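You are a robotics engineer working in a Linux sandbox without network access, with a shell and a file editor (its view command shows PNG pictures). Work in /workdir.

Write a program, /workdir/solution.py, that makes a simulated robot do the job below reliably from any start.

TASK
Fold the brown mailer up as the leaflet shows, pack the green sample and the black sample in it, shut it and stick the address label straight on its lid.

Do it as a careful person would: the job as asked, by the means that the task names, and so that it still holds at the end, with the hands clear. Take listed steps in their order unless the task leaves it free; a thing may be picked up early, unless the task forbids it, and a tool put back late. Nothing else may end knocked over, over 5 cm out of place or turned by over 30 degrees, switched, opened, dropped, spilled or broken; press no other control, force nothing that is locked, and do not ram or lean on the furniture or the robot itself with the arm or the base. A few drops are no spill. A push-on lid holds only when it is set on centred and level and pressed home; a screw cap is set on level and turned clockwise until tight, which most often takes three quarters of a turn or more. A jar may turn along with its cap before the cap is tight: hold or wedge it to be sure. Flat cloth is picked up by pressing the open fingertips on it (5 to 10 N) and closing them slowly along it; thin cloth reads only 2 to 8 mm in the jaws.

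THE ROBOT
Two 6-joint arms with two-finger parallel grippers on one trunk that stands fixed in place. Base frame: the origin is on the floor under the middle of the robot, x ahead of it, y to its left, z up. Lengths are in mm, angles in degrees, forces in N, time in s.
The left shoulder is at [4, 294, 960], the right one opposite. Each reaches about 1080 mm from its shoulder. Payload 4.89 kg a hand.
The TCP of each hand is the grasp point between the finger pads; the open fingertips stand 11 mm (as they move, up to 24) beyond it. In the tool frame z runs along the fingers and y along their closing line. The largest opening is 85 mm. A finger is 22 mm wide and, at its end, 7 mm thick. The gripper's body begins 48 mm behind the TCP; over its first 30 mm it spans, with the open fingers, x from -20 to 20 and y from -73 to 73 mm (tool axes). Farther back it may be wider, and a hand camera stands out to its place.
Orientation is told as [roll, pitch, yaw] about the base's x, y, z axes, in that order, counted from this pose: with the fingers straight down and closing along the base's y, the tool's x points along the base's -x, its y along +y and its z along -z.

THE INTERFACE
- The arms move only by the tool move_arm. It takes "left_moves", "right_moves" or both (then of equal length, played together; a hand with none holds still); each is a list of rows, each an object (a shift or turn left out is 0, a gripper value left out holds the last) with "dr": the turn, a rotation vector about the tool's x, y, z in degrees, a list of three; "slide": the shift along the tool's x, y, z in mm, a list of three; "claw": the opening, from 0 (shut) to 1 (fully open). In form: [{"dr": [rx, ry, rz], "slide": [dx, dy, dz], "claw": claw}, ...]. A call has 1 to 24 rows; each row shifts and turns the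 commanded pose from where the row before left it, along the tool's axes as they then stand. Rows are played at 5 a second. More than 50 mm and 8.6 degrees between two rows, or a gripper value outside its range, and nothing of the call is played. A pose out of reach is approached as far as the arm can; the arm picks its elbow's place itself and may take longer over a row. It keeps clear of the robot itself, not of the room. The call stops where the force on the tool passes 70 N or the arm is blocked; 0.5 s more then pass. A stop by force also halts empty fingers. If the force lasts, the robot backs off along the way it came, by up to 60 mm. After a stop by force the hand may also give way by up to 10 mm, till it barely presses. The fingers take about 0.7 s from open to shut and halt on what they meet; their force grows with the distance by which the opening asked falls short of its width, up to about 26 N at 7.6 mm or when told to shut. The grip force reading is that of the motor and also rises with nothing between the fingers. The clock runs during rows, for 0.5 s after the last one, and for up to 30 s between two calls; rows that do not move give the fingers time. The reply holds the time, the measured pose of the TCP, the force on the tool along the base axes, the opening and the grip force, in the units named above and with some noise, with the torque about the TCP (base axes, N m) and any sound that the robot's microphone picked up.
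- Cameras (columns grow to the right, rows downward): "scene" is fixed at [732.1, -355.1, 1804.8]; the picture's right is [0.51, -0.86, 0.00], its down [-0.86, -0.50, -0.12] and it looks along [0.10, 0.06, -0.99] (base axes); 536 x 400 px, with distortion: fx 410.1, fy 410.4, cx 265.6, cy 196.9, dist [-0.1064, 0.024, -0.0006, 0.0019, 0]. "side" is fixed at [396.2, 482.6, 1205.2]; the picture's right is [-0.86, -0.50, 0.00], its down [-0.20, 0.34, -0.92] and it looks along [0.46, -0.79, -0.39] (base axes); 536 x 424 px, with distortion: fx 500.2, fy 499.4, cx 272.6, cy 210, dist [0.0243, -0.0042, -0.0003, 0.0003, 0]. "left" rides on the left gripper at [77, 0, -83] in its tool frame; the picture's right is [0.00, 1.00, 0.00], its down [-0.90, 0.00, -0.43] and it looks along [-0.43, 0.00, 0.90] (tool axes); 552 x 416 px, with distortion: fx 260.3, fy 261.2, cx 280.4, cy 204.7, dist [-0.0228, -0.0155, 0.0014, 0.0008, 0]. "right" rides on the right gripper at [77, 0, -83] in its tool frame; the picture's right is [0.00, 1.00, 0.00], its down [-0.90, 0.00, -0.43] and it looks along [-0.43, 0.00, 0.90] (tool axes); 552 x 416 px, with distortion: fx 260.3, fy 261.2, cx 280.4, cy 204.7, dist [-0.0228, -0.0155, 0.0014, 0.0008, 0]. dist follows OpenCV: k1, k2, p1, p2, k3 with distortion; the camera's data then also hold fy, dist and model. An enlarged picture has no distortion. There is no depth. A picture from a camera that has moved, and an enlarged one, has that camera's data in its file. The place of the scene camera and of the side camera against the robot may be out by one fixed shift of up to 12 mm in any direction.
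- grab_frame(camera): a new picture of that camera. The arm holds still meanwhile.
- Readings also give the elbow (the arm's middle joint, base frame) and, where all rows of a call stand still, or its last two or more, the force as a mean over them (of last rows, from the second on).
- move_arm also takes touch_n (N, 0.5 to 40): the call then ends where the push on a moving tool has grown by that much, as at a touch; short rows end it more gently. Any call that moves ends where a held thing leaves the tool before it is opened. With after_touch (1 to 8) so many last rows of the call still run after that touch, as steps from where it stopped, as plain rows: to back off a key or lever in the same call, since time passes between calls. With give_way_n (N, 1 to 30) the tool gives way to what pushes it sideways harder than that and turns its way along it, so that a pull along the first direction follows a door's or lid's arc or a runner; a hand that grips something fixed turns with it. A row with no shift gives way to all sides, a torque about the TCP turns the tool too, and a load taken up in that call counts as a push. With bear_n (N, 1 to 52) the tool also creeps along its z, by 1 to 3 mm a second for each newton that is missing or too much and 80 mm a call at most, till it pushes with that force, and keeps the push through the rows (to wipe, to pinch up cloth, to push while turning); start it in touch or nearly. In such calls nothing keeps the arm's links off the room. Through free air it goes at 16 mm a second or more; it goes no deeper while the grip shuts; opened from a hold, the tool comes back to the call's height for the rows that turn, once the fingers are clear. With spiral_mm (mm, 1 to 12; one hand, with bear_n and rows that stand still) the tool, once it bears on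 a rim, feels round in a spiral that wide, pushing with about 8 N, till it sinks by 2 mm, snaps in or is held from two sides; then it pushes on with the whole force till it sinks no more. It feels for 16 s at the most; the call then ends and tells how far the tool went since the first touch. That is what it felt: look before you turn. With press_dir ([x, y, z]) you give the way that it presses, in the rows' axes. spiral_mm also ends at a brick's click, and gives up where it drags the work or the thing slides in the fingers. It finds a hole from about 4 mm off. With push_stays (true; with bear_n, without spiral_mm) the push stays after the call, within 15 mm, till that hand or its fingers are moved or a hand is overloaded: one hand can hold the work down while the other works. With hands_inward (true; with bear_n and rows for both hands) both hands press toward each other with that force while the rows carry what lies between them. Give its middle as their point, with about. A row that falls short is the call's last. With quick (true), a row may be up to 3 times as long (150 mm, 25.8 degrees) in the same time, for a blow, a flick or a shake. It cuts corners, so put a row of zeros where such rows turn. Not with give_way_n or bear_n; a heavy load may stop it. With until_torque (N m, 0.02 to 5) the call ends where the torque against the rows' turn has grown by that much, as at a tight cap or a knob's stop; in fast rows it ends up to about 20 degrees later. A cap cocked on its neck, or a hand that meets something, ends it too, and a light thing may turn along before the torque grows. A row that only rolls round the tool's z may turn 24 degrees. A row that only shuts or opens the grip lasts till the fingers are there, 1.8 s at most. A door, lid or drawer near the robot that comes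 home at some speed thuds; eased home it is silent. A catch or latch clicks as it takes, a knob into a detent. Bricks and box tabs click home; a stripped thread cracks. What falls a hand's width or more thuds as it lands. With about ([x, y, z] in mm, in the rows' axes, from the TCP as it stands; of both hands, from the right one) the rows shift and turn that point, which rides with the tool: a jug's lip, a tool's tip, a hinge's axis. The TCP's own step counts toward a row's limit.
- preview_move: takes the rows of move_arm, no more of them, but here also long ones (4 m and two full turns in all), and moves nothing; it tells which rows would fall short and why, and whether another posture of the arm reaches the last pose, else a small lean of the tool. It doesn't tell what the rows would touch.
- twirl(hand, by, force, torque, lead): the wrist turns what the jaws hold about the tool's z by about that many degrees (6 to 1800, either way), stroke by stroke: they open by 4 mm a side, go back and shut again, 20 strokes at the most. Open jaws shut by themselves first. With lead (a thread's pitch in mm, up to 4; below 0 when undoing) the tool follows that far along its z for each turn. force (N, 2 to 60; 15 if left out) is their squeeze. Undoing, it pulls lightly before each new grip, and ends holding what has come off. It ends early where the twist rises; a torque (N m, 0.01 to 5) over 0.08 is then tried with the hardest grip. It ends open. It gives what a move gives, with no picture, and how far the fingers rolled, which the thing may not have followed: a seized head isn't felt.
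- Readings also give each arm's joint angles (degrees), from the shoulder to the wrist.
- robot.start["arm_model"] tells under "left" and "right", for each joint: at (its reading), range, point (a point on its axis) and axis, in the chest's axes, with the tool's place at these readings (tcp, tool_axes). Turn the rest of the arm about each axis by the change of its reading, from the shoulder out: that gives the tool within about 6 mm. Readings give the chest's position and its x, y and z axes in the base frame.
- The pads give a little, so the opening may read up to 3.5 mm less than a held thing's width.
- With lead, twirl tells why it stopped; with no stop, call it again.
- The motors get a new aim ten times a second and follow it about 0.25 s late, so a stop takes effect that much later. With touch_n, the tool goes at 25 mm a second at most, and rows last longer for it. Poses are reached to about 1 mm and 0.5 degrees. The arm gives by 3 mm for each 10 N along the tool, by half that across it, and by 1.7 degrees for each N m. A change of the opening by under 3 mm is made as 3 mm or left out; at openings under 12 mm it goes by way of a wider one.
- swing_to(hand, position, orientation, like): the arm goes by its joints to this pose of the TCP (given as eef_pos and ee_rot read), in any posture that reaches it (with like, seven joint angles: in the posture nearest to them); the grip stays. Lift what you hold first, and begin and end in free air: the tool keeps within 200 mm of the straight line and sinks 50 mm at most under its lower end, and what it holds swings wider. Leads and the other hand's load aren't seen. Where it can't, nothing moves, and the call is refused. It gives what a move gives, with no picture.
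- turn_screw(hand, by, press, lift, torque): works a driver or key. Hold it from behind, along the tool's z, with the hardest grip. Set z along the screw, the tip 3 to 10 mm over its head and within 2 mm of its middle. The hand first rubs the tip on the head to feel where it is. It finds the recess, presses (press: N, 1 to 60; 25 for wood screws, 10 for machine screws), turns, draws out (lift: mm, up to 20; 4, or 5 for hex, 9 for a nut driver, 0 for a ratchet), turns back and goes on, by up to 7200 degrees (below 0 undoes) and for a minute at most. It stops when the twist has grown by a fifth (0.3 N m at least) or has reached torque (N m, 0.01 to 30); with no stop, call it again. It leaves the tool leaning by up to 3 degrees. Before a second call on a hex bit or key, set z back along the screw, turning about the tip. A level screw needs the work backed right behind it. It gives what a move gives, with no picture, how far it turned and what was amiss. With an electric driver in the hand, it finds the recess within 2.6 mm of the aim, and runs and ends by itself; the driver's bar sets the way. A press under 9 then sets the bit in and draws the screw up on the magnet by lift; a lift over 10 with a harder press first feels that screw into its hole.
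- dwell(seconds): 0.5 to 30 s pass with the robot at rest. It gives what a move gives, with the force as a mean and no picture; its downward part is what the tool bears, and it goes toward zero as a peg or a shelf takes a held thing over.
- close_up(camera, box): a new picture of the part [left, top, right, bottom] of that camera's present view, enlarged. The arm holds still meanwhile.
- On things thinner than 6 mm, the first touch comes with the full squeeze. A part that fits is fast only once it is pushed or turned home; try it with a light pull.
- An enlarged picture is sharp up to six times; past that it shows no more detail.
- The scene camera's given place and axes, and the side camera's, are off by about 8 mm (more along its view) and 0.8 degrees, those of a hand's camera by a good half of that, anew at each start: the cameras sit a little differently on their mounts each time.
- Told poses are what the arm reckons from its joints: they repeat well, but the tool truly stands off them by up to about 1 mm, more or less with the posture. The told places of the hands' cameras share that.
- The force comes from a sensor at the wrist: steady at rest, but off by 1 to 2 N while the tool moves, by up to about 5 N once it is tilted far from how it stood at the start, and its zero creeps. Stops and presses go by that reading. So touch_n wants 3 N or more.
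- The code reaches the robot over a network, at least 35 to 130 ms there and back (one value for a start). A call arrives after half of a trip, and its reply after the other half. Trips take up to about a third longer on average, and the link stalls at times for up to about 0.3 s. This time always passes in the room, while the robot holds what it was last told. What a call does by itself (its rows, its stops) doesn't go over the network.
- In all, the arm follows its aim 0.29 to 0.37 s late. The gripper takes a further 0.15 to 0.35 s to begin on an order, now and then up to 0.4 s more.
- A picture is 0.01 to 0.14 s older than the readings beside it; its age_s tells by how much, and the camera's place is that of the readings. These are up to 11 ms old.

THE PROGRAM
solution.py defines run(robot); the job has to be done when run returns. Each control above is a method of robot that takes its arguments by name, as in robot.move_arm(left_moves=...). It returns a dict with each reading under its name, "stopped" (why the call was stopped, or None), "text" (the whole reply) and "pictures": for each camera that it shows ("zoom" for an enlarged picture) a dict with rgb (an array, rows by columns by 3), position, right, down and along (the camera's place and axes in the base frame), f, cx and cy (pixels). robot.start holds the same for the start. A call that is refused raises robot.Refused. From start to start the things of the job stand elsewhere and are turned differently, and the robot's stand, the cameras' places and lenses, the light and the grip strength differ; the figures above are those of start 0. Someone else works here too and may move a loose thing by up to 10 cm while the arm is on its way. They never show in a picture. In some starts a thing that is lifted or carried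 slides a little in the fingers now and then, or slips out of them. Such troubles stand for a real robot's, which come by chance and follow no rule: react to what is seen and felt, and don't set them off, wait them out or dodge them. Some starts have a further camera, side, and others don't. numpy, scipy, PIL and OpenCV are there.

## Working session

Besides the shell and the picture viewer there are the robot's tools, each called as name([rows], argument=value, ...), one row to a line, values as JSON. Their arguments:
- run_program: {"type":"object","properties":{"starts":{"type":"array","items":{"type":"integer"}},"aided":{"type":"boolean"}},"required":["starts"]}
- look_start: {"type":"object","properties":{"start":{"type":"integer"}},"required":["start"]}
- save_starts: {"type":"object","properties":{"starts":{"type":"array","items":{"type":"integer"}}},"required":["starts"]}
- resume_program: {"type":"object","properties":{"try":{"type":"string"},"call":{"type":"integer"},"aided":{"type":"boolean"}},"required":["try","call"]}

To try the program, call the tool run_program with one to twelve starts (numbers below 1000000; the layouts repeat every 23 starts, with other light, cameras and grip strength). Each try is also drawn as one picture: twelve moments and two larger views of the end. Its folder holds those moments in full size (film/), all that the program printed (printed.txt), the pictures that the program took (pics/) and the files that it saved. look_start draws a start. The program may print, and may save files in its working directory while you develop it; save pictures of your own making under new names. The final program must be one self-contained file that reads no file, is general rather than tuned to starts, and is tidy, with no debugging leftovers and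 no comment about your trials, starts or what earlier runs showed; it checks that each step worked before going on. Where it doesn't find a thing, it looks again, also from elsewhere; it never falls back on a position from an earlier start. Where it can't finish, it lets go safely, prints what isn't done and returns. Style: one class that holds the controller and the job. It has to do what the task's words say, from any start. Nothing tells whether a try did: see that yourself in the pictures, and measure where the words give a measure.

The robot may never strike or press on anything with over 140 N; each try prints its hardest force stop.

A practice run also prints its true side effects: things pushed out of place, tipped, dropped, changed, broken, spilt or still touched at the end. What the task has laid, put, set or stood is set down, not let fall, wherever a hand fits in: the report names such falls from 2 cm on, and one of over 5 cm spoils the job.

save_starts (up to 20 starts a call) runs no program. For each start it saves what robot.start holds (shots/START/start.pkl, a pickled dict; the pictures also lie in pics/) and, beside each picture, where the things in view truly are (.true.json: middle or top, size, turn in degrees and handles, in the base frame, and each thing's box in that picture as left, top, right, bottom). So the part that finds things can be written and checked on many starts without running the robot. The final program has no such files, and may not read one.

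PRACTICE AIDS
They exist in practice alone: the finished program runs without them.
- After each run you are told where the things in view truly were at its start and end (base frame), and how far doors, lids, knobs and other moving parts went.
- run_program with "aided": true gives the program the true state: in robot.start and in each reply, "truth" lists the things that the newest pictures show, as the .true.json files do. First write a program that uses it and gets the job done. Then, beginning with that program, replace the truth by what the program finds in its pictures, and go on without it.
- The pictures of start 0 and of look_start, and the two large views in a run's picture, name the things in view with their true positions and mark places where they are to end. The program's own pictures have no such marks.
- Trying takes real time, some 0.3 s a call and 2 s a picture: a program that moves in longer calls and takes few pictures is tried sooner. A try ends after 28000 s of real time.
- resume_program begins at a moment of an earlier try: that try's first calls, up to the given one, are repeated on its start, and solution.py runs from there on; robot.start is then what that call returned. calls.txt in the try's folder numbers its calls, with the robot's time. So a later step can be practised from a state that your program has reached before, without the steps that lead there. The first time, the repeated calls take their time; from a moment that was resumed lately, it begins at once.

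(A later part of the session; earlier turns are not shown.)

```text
truly, at the start (base frame, mm): brown mailer middle [756.0, -356.0, 731.0], turned 138.0 degrees; green sample middle [716.0, -15.0, 738.0], turned 151.0 degrees; brown mailer inside top [753.0, -359.0, 733.0], turned 138.0 degrees; black sample middle [745.0, -147.0, 738.0], turned 175.0 degrees; address label middle [672.0, -696.0, 806.0], turned -67.0 degrees; brown mailer right inner wall middle [625.0, -236.0, 731.0], turned to -0.0 degrees (shut 90.0, open 0.0); brown mailer tuck flap middle [617.0, -508.0, 731.0], turned to -0.0 degrees (shut 90.0, open 0.0); brown mailer right wall top middle [648.0, -258.0, 731.0], turned to -0.0 degrees (shut 90.0, open 0.0); brown mailer right lid wing middle [593.0, -396.0, 731.0], turned to 0.0 degrees (shut 90.0, open 0.0); brown mailer right front ear middle [730.0, -239.0, 731.0], turned to -0.0 degrees (shut 90.0, open 0.0); brown mailer lid middle [661.0, -460.0, 731.0], turned to -0.0 degrees (shut 90.0, open 0.0); brown mailer right outer wall middle [672.0, -280.0, 731.0], turned to -0.0 degrees (shut 90.0, open 0.0); brown mailer right back ear middle [637.0, -341.0, 731.0], turned to 0.0 degrees (shut 90.0, open 0.0); brown mailer left lid wing middle [730.0, -522.0, 731.0], turned to 0.0 degrees (shut 90.0, open 0.0); label feeder middle [730.0, -671.0, 767.0], turned -67.0 degrees; brown mailer back wall middle [708.0, -409.0, 731.0], turned to -0.0 degrees (shut 90.0, open 0.0)
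truly, at the end (base frame, mm): brown mailer middle [665.0, -151.0, 731.0], turned -91.0 degrees; green sample middle [664.0, -152.0, 741.0], turned 90.0 degrees; brown mailer inside top [669.0, -151.0, 733.0], turned -91.0 degrees; black sample middle [666.0, -152.0, 758.0], turned 89.0 degrees; address label middle [666.0, -171.0, 790.0], turned -92.0 degrees; brown mailer right wall top middle [664.0, -231.0, 791.0], turned to 87.2 degrees (shut 90.0, open 0.0); brown mailer left wall top middle [666.0, -71.0, 790.0], turned to 90.8 degrees (shut 90.0, open 0.0); brown mailer right front ear middle [640.0, -231.0, 759.0], turned to 89.3 degrees (shut 90.0, open 0.0); brown mailer left front ear middle [642.0, -71.0, 759.0], turned to 89.3 degrees (shut 90.0, open 0.0); brown mailer right outer wall middle [664.0, -235.0, 761.0], turned to 89.5 degrees (shut 90.0, open 0.0); brown mailer left outer wall middle [666.0, -68.0, 761.0], turned to 89.5 degrees (shut 90.0, open 0.0); brown mailer right inner wall middle [664.0, -227.0, 762.0], turned to 92.1 degrees (shut 90.0, open 0.0); brown mailer right lid wing middle [666.0, -221.0, 768.0], turned to 95.2 degrees (shut 90.0, open 0.0); brown mailer left inner wall middle [666.0, -75.0, 762.0], turned to 88.5 degrees (shut 90.0, open 0.0); brown mailer left lid wing middle [669.0, -81.0, 768.0], turned to 96.0 degrees (shut 90.0, open 0.0); brown mailer right back ear middle [687.0, -232.0, 759.0], turned to 89.3 degrees (shut 90.0, open 0.0)
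truly, parts that move: brown mailer right inner wall turns from 90 (shut) to 0 (open) degrees: -0 at the start, -0 to 110 on the way, 92.1 at the end; brown mailer tuck flap turns from 90 (shut) to 0 (open) degrees: -0 at the start, -0 to 118.4 on the way, 88.1 at the end; brown mailer right wall top turns from 90 (shut) to 0 (open) degrees: -0 at the start, -0 to 100.2 on the way, 87.2 at the end; brown mailer right lid wing turns from 90 (shut) to 0 (open) degrees: 0 at the start, 0 to 166.7 on the way, 95.2 at the end; brown mailer right front ear turns from 90 (shut) to 0 (open) degrees: -0 at the start, -14.3 to 156.4 on the way, 89.3 at the end; brown mailer lid turns from 90 (shut) to 0 (open) degrees: -0 at the start, -8.5 to 91.5 on the way, 91.5 at the end; brown mailer right outer wall turns from 90 (shut) to 0 (open) degrees: -0 at the start, -0.3 to 90.5 on the way, 89.5 at the end; brown mailer right back ear turns from 90 (shut) to 0 (open) degrees: 0 at the start, -18.2 to 153.4 on the way, 89.3 at the end
The mailer is folded, packed, shut and labelled.

start 118: the program ran to its end; ended at 830 s after 566 calls; force stops 0; side effects: none; picture: runs/065_start118/film.png
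truly, at the start (base frame, mm): brown mailer middle [736.0, -434.0, 731.0], turned -88.0 degrees; green sample middle [653.0, -154.0, 738.0], turned 96.0 degrees; brown mailer inside top [740.0, -434.0, 733.0], turned -88.0 degrees; black sample middle [792.0, -169.0, 738.0], turned 9.0 degrees; address label middle [792.0, -656.0, 806.0], turned -122.0 degrees; brown mailer right front ear middle [670.0, -534.0, 731.0], turned to -0.0 degrees (shut 90.0, open 0.0); brown mailer front wall middle [665.0, -437.0, 731.0], turned to 0.0 degrees (shut 90.0, open 0.0); brown mailer left inner wall middle [730.0, -257.0, 731.0], turned to -0.0 degrees (shut 90.0, open 0.0); brown mailer left wall top middle [731.0, -289.0, 731.0], turned to -0.0 degrees (shut 90.0, open 0.0); brown mailer left front ear middle [663.0, -339.0, 731.0], turned to -0.0 degrees (shut 90.0, open 0.0); brown mailer right outer wall middle [740.0, -547.0, 731.0], turned to -0.0 degrees (shut 90.0, open 0.0); brown mailer right wall top middle [741.0, -580.0, 731.0], turned to -0.0 degrees (shut 90.0, open 0.0); brown mailer left outer wall middle [732.0, -322.0, 731.0], turned to -0.0 degrees (shut 90.0, open 0.0); brown mailer right inner wall middle [742.0, -612.0, 731.0], turned to -0.0 degrees (shut 90.0, open 0.0)
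truly, at the end (base frame, mm): brown mailer middle [672.0, -270.0, 731.0], turned -82.0 degrees; green sample middle [765.0, 103.0, 738.0], turned 179.0 degrees; brown mailer inside top [676.0, -270.0, 733.0], turned -82.0 degrees; black sample middle [861.0, 106.0, 738.0], turned -1.0 degrees; address label middle [792.0, -656.0, 806.0], turned -122.0 degrees; brown mailer tuck flap middle [713.0, -265.0, 896.0], turned to 0.2 degrees (shut 90.0, open 0.0); brown mailer right wall top middle [684.0, -350.0, 790.0], turned to 92.4 degrees (shut 90.0, open 0.0); brown mailer right front ear middle [660.0, -353.0, 759.0], turned to 89.3 degrees (shut 90.0, open 0.0); brown mailer right lid wing middle [724.0, -357.0, 829.0], turned to 6.6 degrees (shut 90.0, open 0.0); brown mailer front wall middle [631.0, -276.0, 761.0], turned to 90.0 degrees (shut 90.0, open 0.0); brown mailer right outer wall middle [684.0, -353.0, 761.0], turned to 89.5 degrees (shut 90.0, open 0.0); brown mailer right inner wall middle [683.0, -346.0, 762.0], turned to 86.9 degrees (shut 90.0, open 0.0); brown mailer lid middle [713.0, -264.0, 830.0], turned to 0.9 degrees (shut 90.0, open 0.0); brown mailer right back ear middle [707.0, -346.0, 759.0], turned to 89.3 degrees (shut 90.0, open 0.0); brown mailer left lid wing middle [682.0, -194.0, 829.0], turned to 85.3 degrees (shut 90.0, open 0.0); brown mailer left wall top middle [661.0, -191.0, 791.0], turned to 86.9 degrees (shut 90.0, open 0.0)
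truly, parts that move: brown mailer right front ear turns from 90 (shut) to 0 (open) degrees: -0 at the start, -14.4 to 156 on the way, 89.3 at the end; brown mailer front wall turns from 90 (shut) to 0 (open) degrees: 0 at the start, 0 to 143.5 on the way, 90 at the end; brown mailer left inner wall turns from 90 (shut) to 0 (open) degrees: -0 at the start, -0 to 100.9 on the way, 92.4 at the end; brown mailer left wall top turns from 90 (shut) to 0 (open) degrees: -0 at the start, -0 to 99.4 on the way, 86.9 at the end; brown mailer left front ear turns from 90 (shut) to 0 (open) degrees: -0 at the start, -14.4 to 157 on the way, 89.3 at the end; brown mailer right outer wall turns from 90 (shut) to 0 (open) degrees: -0 at the start, -0.2 to 90.5 on the way, 89.5 at the end; brown mailer right wall top turns from 90 (shut) to 0 (open) degrees: -0 at the start, -0 to 100.1 on the way, 92.4 at the end; brown mailer left outer wall turns from 90 (shut) to 0 (open) degrees: -0 at the start, -0.3 to 90.8 on the way, 89.5 at the end
Moving the black sample aside: the load slipped out of the fingers
Packing the green sample: the green sample didn't go into the tray
Packing the green sample: the green sample didn't go into the tray
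Packing the green sample: the green sample didn't go into the tray
Packing the green sample: the green sample didn't go into the tray
Packing the green sample: the green sample didn't go into the tray
Giving up: Packing the green sample failed five times. Not done: pack the green sample, pack the black sample, left wing, right wing, tuck flap, shut the lid, stick the label on.

start 119: the program ran to its end; ended at 828 s after 521 calls; force stops 0; side effects: none; picture: runs/065_start119/film.png
truly, at the start (base frame, mm): brown mailer middle [830.0, -401.0, 731.0], turned 80.0 degrees; green sample middle [839.0, 83.0, 738.0], turned 87.0 degrees; brown mailer inside top [826.0, -401.0, 733.0], turned 80.0 degrees; black sample middle [783.0, -138.0, 738.0], turned -15.0 degrees; address label middle [849.0, -677.0, 806.0], turned -78.0 degrees; brown mailer tuck flap middle [627.0, -366.0, 731.0], turned to -0.0 degrees (shut 90.0, open 0.0); brown mailer left lid wing middle [677.0, -469.0, 731.0], turned to 0.0 degrees (shut 90.0, open 0.0); brown mailer lid middle [692.0, -377.0, 731.0], turned to -0.0 degrees (shut 90.0, open 0.0); brown mailer left back ear middle [745.0, -485.0, 731.0], turned to 0.0 degrees (shut 90.0, open 0.0); brown mailer right lid wing middle [709.0, -286.0, 731.0], turned to 0.0 degrees (shut 90.0, open 0.0); brown mailer back wall middle [760.0, -389.0, 731.0], turned to -0.0 degrees (shut 90.0, open 0.0); brown mailer right inner wall middle [861.0, -226.0, 731.0], turned to -0.0 degrees (shut 90.0, open 0.0); brown mailer left outer wall middle [811.0, -513.0, 731.0], turned to -0.0 degrees (shut 90.0, open 0.0); brown mailer left wall top middle [805.0, -545.0, 731.0], turned to -0.0 degrees (shut 90.0,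 open 0.0); brown mailer left inner wall middle [800.0, -576.0, 731.0], turned to -0.0 degrees (shut 90.0, open 0.0); brown mailer right back ear middle [779.0, -293.0, 731.0], turned to 0.0 degrees (shut 90.0, open 0.0)
truly, at the end (base frame, mm): brown mailer middle [716.0, -150.0, 731.0], turned -90.0 degrees; green sample middle [716.0, -151.0, 741.0], turned -90.0 degrees; brown mailer inside top [720.0, -150.0, 733.0], turned -90.0 degrees; black sample middle [716.0, -151.0, 758.0], turned 89.0 degrees; address label middle [716.0, -170.0, 790.0], turned -91.0 degrees; brown mailer right wall top middle [715.0, -230.0, 790.0], turned to 94.1 degrees (shut 90.0, open 0.0); brown mailer left wall top middle [717.0, -70.0, 790.0], turned to 90.6 degrees (shut 90.0, open 0.0); brown mailer left front ear middle [692.0, -70.0, 759.0], turned to 89.3 degrees (shut 90.0, open 0.0); brown mailer right front ear middle [691.0, -230.0, 759.0], turned to 89.3 degrees (shut 90.0, open 0.0); brown mailer right outer wall middle [715.0, -234.0, 761.0], turned to 89.5 degrees (shut 90.0, open 0.0); brown mailer left outer wall middle [717.0, -67.0, 761.0], turned to 89.5 degrees (shut 90.0, open 0.0); brown mailer left inner wall middle [717.0, -74.0, 762.0], turned to 88.7 degrees (shut 90.0, open 0.0); brown mailer right inner wall middle [715.0, -227.0, 761.0], turned to 85.2 degrees (shut 90.0, open 0.0); brown mailer right lid wing middle [718.0, -220.0, 768.0], turned to 95.7 degrees (shut 90.0, open 0.0); brown mailer left lid wing middle [719.0, -81.0, 768.0], turned to 96.2 degrees (shut 90.0, open 0.0); brown mailer right back ear middle [738.0, -231.0, 759.0], turned to 89.3 degrees (shut 90.0, open 0.0)
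truly, parts that move: brown mailer tuck flap turns from 90 (shut) to 0 (open) degrees: -0 at the start, -0 to 122 on the way, 88.1 at the end; brown mailer left lid wing turns from 90 (shut) to 0 (open) degrees: 0 at the start, 0 to 169.3 on the way, 96.2 at the end; brown mailer lid turns from 90 (shut) to 0 (open) degrees: -0 at the start, -6.7 to 91.5 on the way, 91.5 at the end; brown mailer left back ear turns from 90 (shut) to 0 (open) degrees: 0 at the start, -22.1 to 153.9 on the way, 89.3 at the end; brown mailer right lid wing turns from 90 (shut) to 0 (open) degrees: 0 at the start, 0 to 167.6 on the way, 95.7 at the end; brown mailer back wall turns from 90 (shut) to 0 (open) degrees: -0 at the start, -0.2 to 146 on the way, 91.3 at the end; brown mailer right inner wall turns from 90 (shut) to 0 (open) degrees: -0 at the start, -0 to 99.3 on the way, 85.2 at the end; brown mailer left outer wall turns from 90 (shut) to 0 (open) degrees: -0 at the start, -0.2 to 90.4 on the way, 89.5 at the end
The mailer is folded, packed, shut and labelled.

start 120: the program ran to its end; ended at 821 s after 532 calls; force stops 0; side effects: none; picture: runs/065_start120/film.png
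truly, at the start (base frame, mm): brown mailer middle [706.0, -347.0, 731.0], turned -92.0 degrees; green sample middle [873.0, -79.0, 738.0], turned 87.0 degrees; brown mailer inside top [710.0, -347.0, 733.0], turned -92.0 degrees; black sample middle [730.0, -11.0, 738.0], turned -19.0 degrees; address label middle [797.0, -633.0, 806.0], turned -121.0 degrees; brown mailer right front ear middle [633.0, -441.0, 731.0], turned to -0.0 degrees (shut 90.0, open 0.0); brown mailer right inner wall middle [699.0, -524.0, 731.0], turned to -0.0 degrees (shut 90.0, open 0.0); brown mailer right wall top middle [701.0, -492.0, 731.0], turned to -0.0 degrees (shut 90.0, open 0.0); brown mailer right outer wall middle [702.0, -460.0, 731.0], turned to -0.0 degrees (shut 90.0, open 0.0); brown mailer left inner wall middle [713.0, -169.0, 731.0], turned to -0.0 degrees (shut 90.0, open 0.0); brown mailer front wall middle [636.0, -344.0, 731.0], turned to 0.0 degrees (shut 90.0, open 0.0); brown mailer left wall top middle [712.0, -201.0, 731.0], turned to -0.0 degrees (shut 90.0, open 0.0); brown mailer left front ear middle [641.0, -246.0, 731.0], turned to -0.0 degrees (shut 90.0, open 0.0); brown mailer right back ear middle [772.0, -447.0, 731.0], turned to 0.0 degrees (shut 90.0, open 0.0); brown mailer left outer wall middle [711.0, -234.0, 731.0], turned to -0.0 degrees (shut 90.0, open 0.0)
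truly, at the end (base frame, mm): brown mailer middle [667.0, -151.0, 731.0], turned -93.0 degrees; green sample middle [666.0, -152.0, 741.0], turned -92.0 degrees; brown mailer inside top [671.0, -151.0, 733.0], turned -93.0 degrees; black sample middle [666.0, -151.0, 758.0], turned -93.0 degrees; address label middle [666.0, -171.0, 790.0], turned -93.0 degrees; brown mailer right wall top middle [663.0, -231.0, 790.0], turned to 92.5 degrees (shut 90.0, open 0.0); brown mailer left wall top middle [670.0, -71.0, 790.0], turned to 92.7 degrees (shut 90.0, open 0.0); brown mailer right front ear middle [639.0, -230.0, 759.0], turned to 89.3 degrees (shut 90.0, open 0.0); brown mailer left front ear middle [646.0, -70.0, 759.0], turned to 89.3 degrees (shut 90.0, open 0.0); brown mailer right outer wall middle [663.0, -235.0, 761.0], turned to 89.5 degrees (shut 90.0, open 0.0); brown mailer right inner wall middle [663.0, -228.0, 762.0], turned to 86.7 degrees (shut 90.0, open 0.0); brown mailer right lid wing middle [666.0, -221.0, 768.0], turned to 95.7 degrees (shut 90.0, open 0.0); brown mailer left outer wall middle [670.0, -68.0, 761.0], turned to 89.5 degrees (shut 90.0, open 0.0); brown mailer left inner wall middle [670.0, -75.0, 762.0], turned to 86.6 degrees (shut 90.0, open 0.0); brown mailer left lid wing middle [672.0, -81.0, 768.0], turned to 95.3 degrees (shut 90.0, open 0.0); brown mailer right back ear middle [686.0, -232.0, 759.0], turned to 89.3 degrees (shut 90.0, open 0.0)
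truly, parts that move: brown mailer right front ear turns from 90 (shut) to 0 (open) degrees: -0 at the start, -20.5 to 156.2 on the way, 89.3 at the end; brown mailer right inner wall turns from 90 (shut) to 0 (open) degrees: -0 at the start, -0 to 109.5 on the way, 86.7 at the end; brown mailer right wall top turns from 90 (shut) to 0 (open) degrees: -0 at the start, -0 to 100 on the way, 92.5 at the end; brown mailer right outer wall turns from 90 (shut) to 0 (open) degrees: -0 at the start, -0.2 to 92 on the way, 89.5 at the end; brown mailer left inner wall turns from 90 (shut) to 0 (open) degrees: -0 at the start, -0.1 to 109.7 on the way, 86.6 at the end; brown mailer front wall turns from 90 (shut) to 0 (open) degrees: 0 at the start, 0 to 145.7 on the way, 89.1 at the end; brown mailer left wall top turns from 90 (shut) to 0 (open) degrees: -0 at the start, -0 to 100 on the way, 92.7 at the end; brown mailer left front ear turns from 90 (shut) to 0 (open) degrees: -0 at the start, -20.5 to 153.1 on the way, 89.3 at the end
The mailer is folded, packed, shut and labelled.

start 121: the program ran to its end; ended at 820 s after 516 calls; force stops 0; side effects: none; picture: runs/065_start121/film.png
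truly, at the start (base frame, mm): brown mailer middle [763.0, -319.0, 731.0], turned 1.0 degrees; green sample middle [685.0, -26.0, 738.0], turned 8.0 degrees; brown mailer inside top [763.0, -315.0, 733.0], turned 1.0 degrees; black sample middle [801.0, 6.0, 738.0], turned -56.0 degrees; address label middle [827.0, -690.0, 806.0], turned -67.0 degrees; brown mailer left inner wall middle [585.0, -322.0, 731.0], turned to -0.0 degrees (shut 90.0, open 0.0); brown mailer left wall top middle [617.0, -322.0, 731.0], turned to -0.0 degrees (shut 90.0, open 0.0); brown mailer left front ear middle [666.0, -390.0, 731.0], turned to -0.0 degrees (shut 90.0, open 0.0); brown mailer left outer wall middle [650.0, -321.0, 731.0], turned to -0.0 degrees (shut 90.0, open 0.0); brown mailer left back ear middle [664.0, -251.0, 731.0], turned to 0.0 degrees (shut 90.0, open 0.0); brown mailer left lid wing middle [667.0, -181.0, 731.0], turned to 0.0 degrees (shut 90.0, open 0.0); brown mailer front wall middle [764.0, -389.0, 731.0], turned to 0.0 degrees (shut 90.0, open 0.0); brown mailer tuck flap middle [758.0, -113.0, 731.0], turned to -0.0 degrees (shut 90.0, open 0.0); brown mailer lid middle [760.0, -178.0, 731.0], turned to -0.0 degrees (shut 90.0, open 0.0); brown mailer back wall middle [761.0, -248.0, 731.0], turned to -0.0 degrees (shut 90.0, open 0.0)
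truly, at the end (base frame, mm): brown mailer middle [661.0, -150.0, 731.0], turned -91.0 degrees; green sample middle [660.0, -150.0, 741.0], turned -90.0 degrees; brown mailer inside top [665.0, -150.0, 733.0], turned -91.0 degrees; black sample middle [661.0, -151.0, 758.0], turned -91.0 degrees; address label middle [659.0, -171.0, 790.0], turned -91.0 degrees; brown mailer right wall top middle [660.0, -230.0, 790.0], turned to 92.1 degrees (shut 90.0, open 0.0); brown mailer left wall top middle [662.0, -70.0, 790.0], turned to 91.4 degrees (shut 90.0, open 0.0); brown mailer left front ear middle [638.0, -70.0, 759.0], turned to 89.3 degrees (shut 90.0, open 0.0); brown mailer right front ear middle [636.0, -230.0, 759.0], turned to 89.3 degrees (shut 90.0, open 0.0); brown mailer left outer wall middle [662.0, -67.0, 761.0], turned to 89.5 degrees (shut 90.0, open 0.0); brown mailer right outer wall middle [660.0, -234.0, 761.0], turned to 89.5 degrees (shut 90.0, open 0.0); brown mailer left inner wall middle [662.0, -74.0, 762.0], turned to 87.9 degrees (shut 90.0, open 0.0); brown mailer right inner wall middle [660.0, -226.0, 762.0], turned to 87.2 degrees (shut 90.0, open 0.0); brown mailer left lid wing middle [664.0, -80.0, 768.0], turned to 96.3 degrees (shut 90.0, open 0.0); brown mailer right lid wing middle [662.0, -220.0, 768.0], turned to 95.9 degrees (shut 90.0, open 0.0); brown mailer right back ear middle [683.0, -230.0, 759.0], turned to 89.3 degrees (shut 90.0, open 0.0)
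truly, parts that move: brown mailer left inner wall turns from 90 (shut) to 0 (open) degrees: -0 at the start, -0 to 109.2 on the way, 87.9 at the end; brown mailer left wall top turns from 90 (shut) to 0 (open) degrees: -0 at the start, -0 to 99.4 on the way, 91.4 at the end; brown mailer left front ear turns from 90 (shut) to 0 (open) degrees: -0 at the start, -18.3 to 157.2 on the way, 89.3 at the end; brown mailer left outer wall turns from 90 (shut) to 0 (open) degrees: -0 at the start, -0.2 to 90.5 on the way, 89.5 at the end; brown mailer left back ear turns from 90 (shut) to 0 (open) degrees: 0 at the start, -14.8 to 152.1 on the way, 89.3 at the end; brown mailer left lid wing turns from 90 (shut) to 0 (open) degrees: 0 at the start, 0 to 168.5 on the way, 96.3 at the end; brown mailer front wall turns from 90 (shut) to 0 (open) degrees: 0 at the start, 0 to 144.8 on the way, 89.1 at the end; brown mailer tuck flap turns from 90 (shut) to 0 (open) degrees: -0 at the start, -0.1 to 120.5 on the way, 88.1 at the end
The mailer is folded, packed, shut and labelled.

start 122: the program ran to its end; ended at 848 s after 531 calls; force stops 0; side effects: none; picture: runs/065_start122/film.png
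truly, at the start (base frame, mm): brown mailer middle [767.0, -244.0, 731.0], turned 94.0 degrees; green sample middle [772.0, 64.0, 738.0], turned -127.0 degrees; brown mailer inside top [763.0, -244.0, 733.0], turned 94.0 degrees; black sample middle [960.0, 65.0, 738.0], turned 86.0 degrees; address label middle [754.0, -678.0, 806.0], turned -103.0 degrees; brown mailer left lid wing middle [635.0, -347.0, 731.0], turned to 0.0 degrees (shut 90.0, open 0.0); brown mailer left back ear middle [705.0, -346.0, 731.0], turned to 0.0 degrees (shut 90.0, open 0.0); brown mailer left inner wall middle [780.0, -421.0, 731.0], turned to -0.0 degrees (shut 90.0, open 0.0); brown mailer left wall top middle [778.0, -389.0, 731.0], turned to -0.0 degrees (shut 90.0, open 0.0); brown mailer lid middle [627.0, -254.0, 731.0], turned to -0.0 degrees (shut 90.0, open 0.0); brown mailer tuck flap middle [561.0, -259.0, 731.0], turned to -0.0 degrees (shut 90.0, open 0.0); brown mailer left outer wall middle [775.0, -356.0, 731.0], turned to -0.0 degrees (shut 90.0, open 0.0); brown mailer right inner wall middle [754.0, -66.0, 731.0], turned to -0.0 degrees (shut 90.0, open 0.0); brown mailer back wall middle [696.0, -249.0, 731.0], turned to -0.0 degrees (shut 90.0, open 0.0); brown mailer right wall top middle [756.0, -98.0, 731.0], turned to -0.0 degrees (shut 90.0, open 0.0); brown mailer right back ear middle [691.0, -151.0, 731.0], turned to 0.0 degrees (shut 90.0, open 0.0)
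truly, at the end (base frame, mm): brown mailer middle [662.0, -150.0, 731.0], turned -91.0 degrees; green sample middle [662.0, -151.0, 741.0], turned 89.0 degrees; brown mailer inside top [666.0, -150.0, 733.0], turned -91.0 degrees; black sample middle [661.0, -150.0, 758.0], turned 89.0 degrees; address label middle [662.0, -169.0, 790.0], turned -91.0 degrees; brown mailer right wall top middle [661.0, -230.0, 790.0], turned to 93.9 degrees (shut 90.0, open 0.0); brown mailer left wall top middle [663.0, -70.0, 790.0], turned to 94.0 degrees (shut 90.0, open 0.0); brown mailer left front ear middle [639.0, -69.0, 759.0], turned to 89.3 degrees (shut 90.0, open 0.0); brown mailer right front ear middle [636.0, -229.0, 759.0], turned to 89.3 degrees (shut 90.0, open 0.0); brown mailer right outer wall middle [660.0, -233.0, 761.0], turned to 89.5 degrees (shut 90.0, open 0.0); brown mailer left outer wall middle [663.0, -66.0, 761.0], turned to 89.5 degrees (shut 90.0, open 0.0); brown mailer left inner wall middle [663.0, -73.0, 761.0], turned to 85.3 degrees (shut 90.0, open 0.0); brown mailer right inner wall middle [661.0, -226.0, 761.0], turned to 85.4 degrees (shut 90.0, open 0.0); brown mailer left lid wing middle [665.0, -80.0, 768.0], turned to 95.4 degrees (shut 90.0, open 0.0); brown mailer right lid wing middle [663.0, -220.0, 768.0], turned to 94.8 degrees (shut 90.0, open 0.0); brown mailer right back ear middle [684.0, -230.0, 759.0], turned to 89.3 degrees (shut 90.0, open 0.0)
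truly, parts that move: brown mailer left lid wing turns from 90 (shut) to 0 (open) degrees: 0 at the start, 0 to 167.1 on the way, 95.4 at the end; brown mailer left back ear turns from 90 (shut) to 0 (open) degrees: 0 at the start, -14.6 to 151.8 on the way, 89.3 at the end; brown mailer left inner wall turns from 90 (shut) to 0 (open) degrees: -0 at the start, -0 to 99.3 on the way, 85.3 at the end; brown mailer left wall top turns from 90 (shut) to 0 (open) degrees: -0 at the start, -0 to 99.4 on the way, 94 at the end; brown mailer lid turns from 90 (shut) to 0 (open) degrees: -0 at the start, -7.7 to 91.5 on the way, 91.5 at the end; brown mailer tuck flap turns from 90 (shut) to 0 (open) degrees: -0 at the start, -1.5 to 121.1 on the way, 88.1 at the end; brown mailer left outer wall turns from 90 (shut) to 0 (open) degrees: -0 at the start, -0.2 to 90.4 on the way, 89.5 at the end; brown mailer right inner wall turns from 90 (shut) to 0 (open) degrees: -0 at the start, -0 to 99.6 on the way, 85.4 at the end
Moving the green sample aside: the green sample has been moved
The mailer is folded, packed, shut and labelled.

start 123: the program ran to its end; ended at 905 s after 559 calls; force stops 0; side effects: none; picture: runs/065_start123/film.png
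truly, at the start (base frame, mm): brown mailer middle [717.0, -356.0, 731.0], turned -85.0 degrees; green sample middle [701.0, -55.0, 738.0], turned 19.0 degrees; brown mailer inside top [721.0, -355.0, 733.0], turned -85.0 degrees; black sample middle [822.0, -68.0, 738.0], turned 64.0 degrees; address label middle [788.0, -587.0, 806.0], turned -75.0 degrees; brown mailer left inner wall middle [703.0, -178.0, 731.0], turned to -0.0 degrees (shut 90.0, open 0.0); brown mailer right front ear middle [656.0, -459.0, 731.0], turned to -0.0 degrees (shut 90.0, open 0.0); brown mailer front wall middle [647.0, -361.0, 731.0], turned to 0.0 degrees (shut 90.0, open 0.0); brown mailer left wall top middle [705.0, -210.0, 731.0], turned to -0.0 degrees (shut 90.0, open 0.0); brown mailer right outer wall middle [726.0, -468.0, 731.0], turned to -0.0 degrees (shut 90.0, open 0.0); brown mailer left outer wall middle [708.0, -243.0, 731.0], turned to -0.0 degrees (shut 90.0, open 0.0); brown mailer right wall top middle [729.0, -501.0, 731.0], turned to -0.0 degrees (shut 90.0, open 0.0); brown mailer right inner wall middle [732.0, -533.0, 731.0], turned to -0.0 degrees (shut 90.0, open 0.0); brown mailer left front ear middle [640.0, -264.0, 731.0], turned to -0.0 degrees (shut 90.0, open 0.0); brown mailer left back ear middle [778.0, -253.0, 731.0], turned to 0.0 degrees (shut 90.0, open 0.0); brown mailer right back ear middle [794.0, -447.0, 731.0], turned to 0.0 degrees (shut 90.0, open 0.0)
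truly, at the end (base frame, mm): brown mailer middle [662.0, -151.0, 731.0], turned -90.0 degrees; green sample middle [662.0, -152.0, 741.0], turned -90.0 degrees; brown mailer inside top [666.0, -151.0, 733.0], turned -90.0 degrees; black sample middle [661.0, -151.0, 758.0], turned -90.0 degrees; address label middle [662.0, -173.0, 790.0], turned -90.0 degrees; brown mailer left wall top middle [662.0, -71.0, 790.0], turned to 94.1 degrees (shut 90.0, open 0.0); brown mailer right wall top middle [662.0, -231.0, 790.0], turned to 94.0 degrees (shut 90.0, open 0.0); brown mailer left front ear middle [638.0, -71.0, 759.0], turned to 89.3 degrees (shut 90.0, open 0.0); brown mailer right front ear middle [638.0, -231.0, 759.0], turned to 89.3 degrees (shut 90.0, open 0.0); brown mailer left outer wall middle [662.0, -68.0, 761.0], turned to 89.5 degrees (shut 90.0, open 0.0); brown mailer right outer wall middle [662.0, -235.0, 761.0], turned to 89.5 degrees (shut 90.0, open 0.0); brown mailer left inner wall middle [662.0, -75.0, 761.0], turned to 85.2 degrees (shut 90.0, open 0.0); brown mailer left lid wing middle [664.0, -81.0, 768.0], turned to 96.3 degrees (shut 90.0, open 0.0); brown mailer right inner wall middle [662.0, -227.0, 761.0], turned to 85.3 degrees (shut 90.0, open 0.0); brown mailer right lid wing middle [665.0, -221.0, 768.0], turned to 95.5 degrees (shut 90.0, open 0.0); brown mailer left back ear middle [685.0, -71.0, 759.0], turned to 89.3 degrees (shut 90.0, open 0.0)
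truly, parts that move: brown mailer left inner wall turns from 90 (shut) to 0 (open) degrees: -0 at the start, -0 to 99.5 on the way, 85.2 at the end; brown mailer right front ear turns from 90 (shut) to 0 (open) degrees: -0 at the start, -22.6 to 159.9 on the way, 89.3 at the end; brown mailer front wall turns from 90 (shut) to 0 (open) degrees: 0 at the start, 0 to 146.4 on the way, 89.1 at the end; brown mailer left wall top turns from 90 (shut) to 0 (open) degrees: -0 at the start, -0.1 to 99.4 on the way, 94.1 at the end; brown mailer right outer wall turns from 90 (shut) to 0 (open) degrees: -0 at the start, -0.2 to 90.8 on the way, 89.5 at the end; brown mailer left outer wall turns from 90 (shut) to 0 (open) degrees: -0 at the start, -0.2 to 90.4 on the way, 89.5 at the end; brown mailer right wall top turns from 90 (shut) to 0 (open) degrees: -0 at the start, -0 to 100 on the way, 94 at the end; brown mailer right inner wall turns from 90 (shut) to 0 (open) degrees: -0 at the start, -0 to 100.3 on the way, 85.3 at the end
Packing the green sample: the green sample has been moved
The mailer is folded, packed, shut and labelled.
```

```bash
cd /workdir && ls && ls runs | tail -30 && wc -l src/*.py solution.py
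```

```text
dev
final_v1.py
pics
runs
shots
solution.py
src
src_061
src_064
start0
tmp
062_start100
062_start101
062_start102
062_start103
062_start104
062_start105
062_start106
062_start107
062_start108
062_start109
062_start110
062_start111
063_start69
063_start71
063_start72
063_start75
064_start69
064_start75
065_start112
065_start113
065_start114
065_start115
065_start116
065_start117
065_start118
065_start119
065_start120
065_start121
065_start122
065_start123
    55 src/a2_model.py
    53 src/a_head.py
   217 src/b_motion.py
   205 src/c_vision.py
   746 src/d_steps.py
   101 src/dev.py
    27 src/x.py
  1276 solution.py
  2680 total
```

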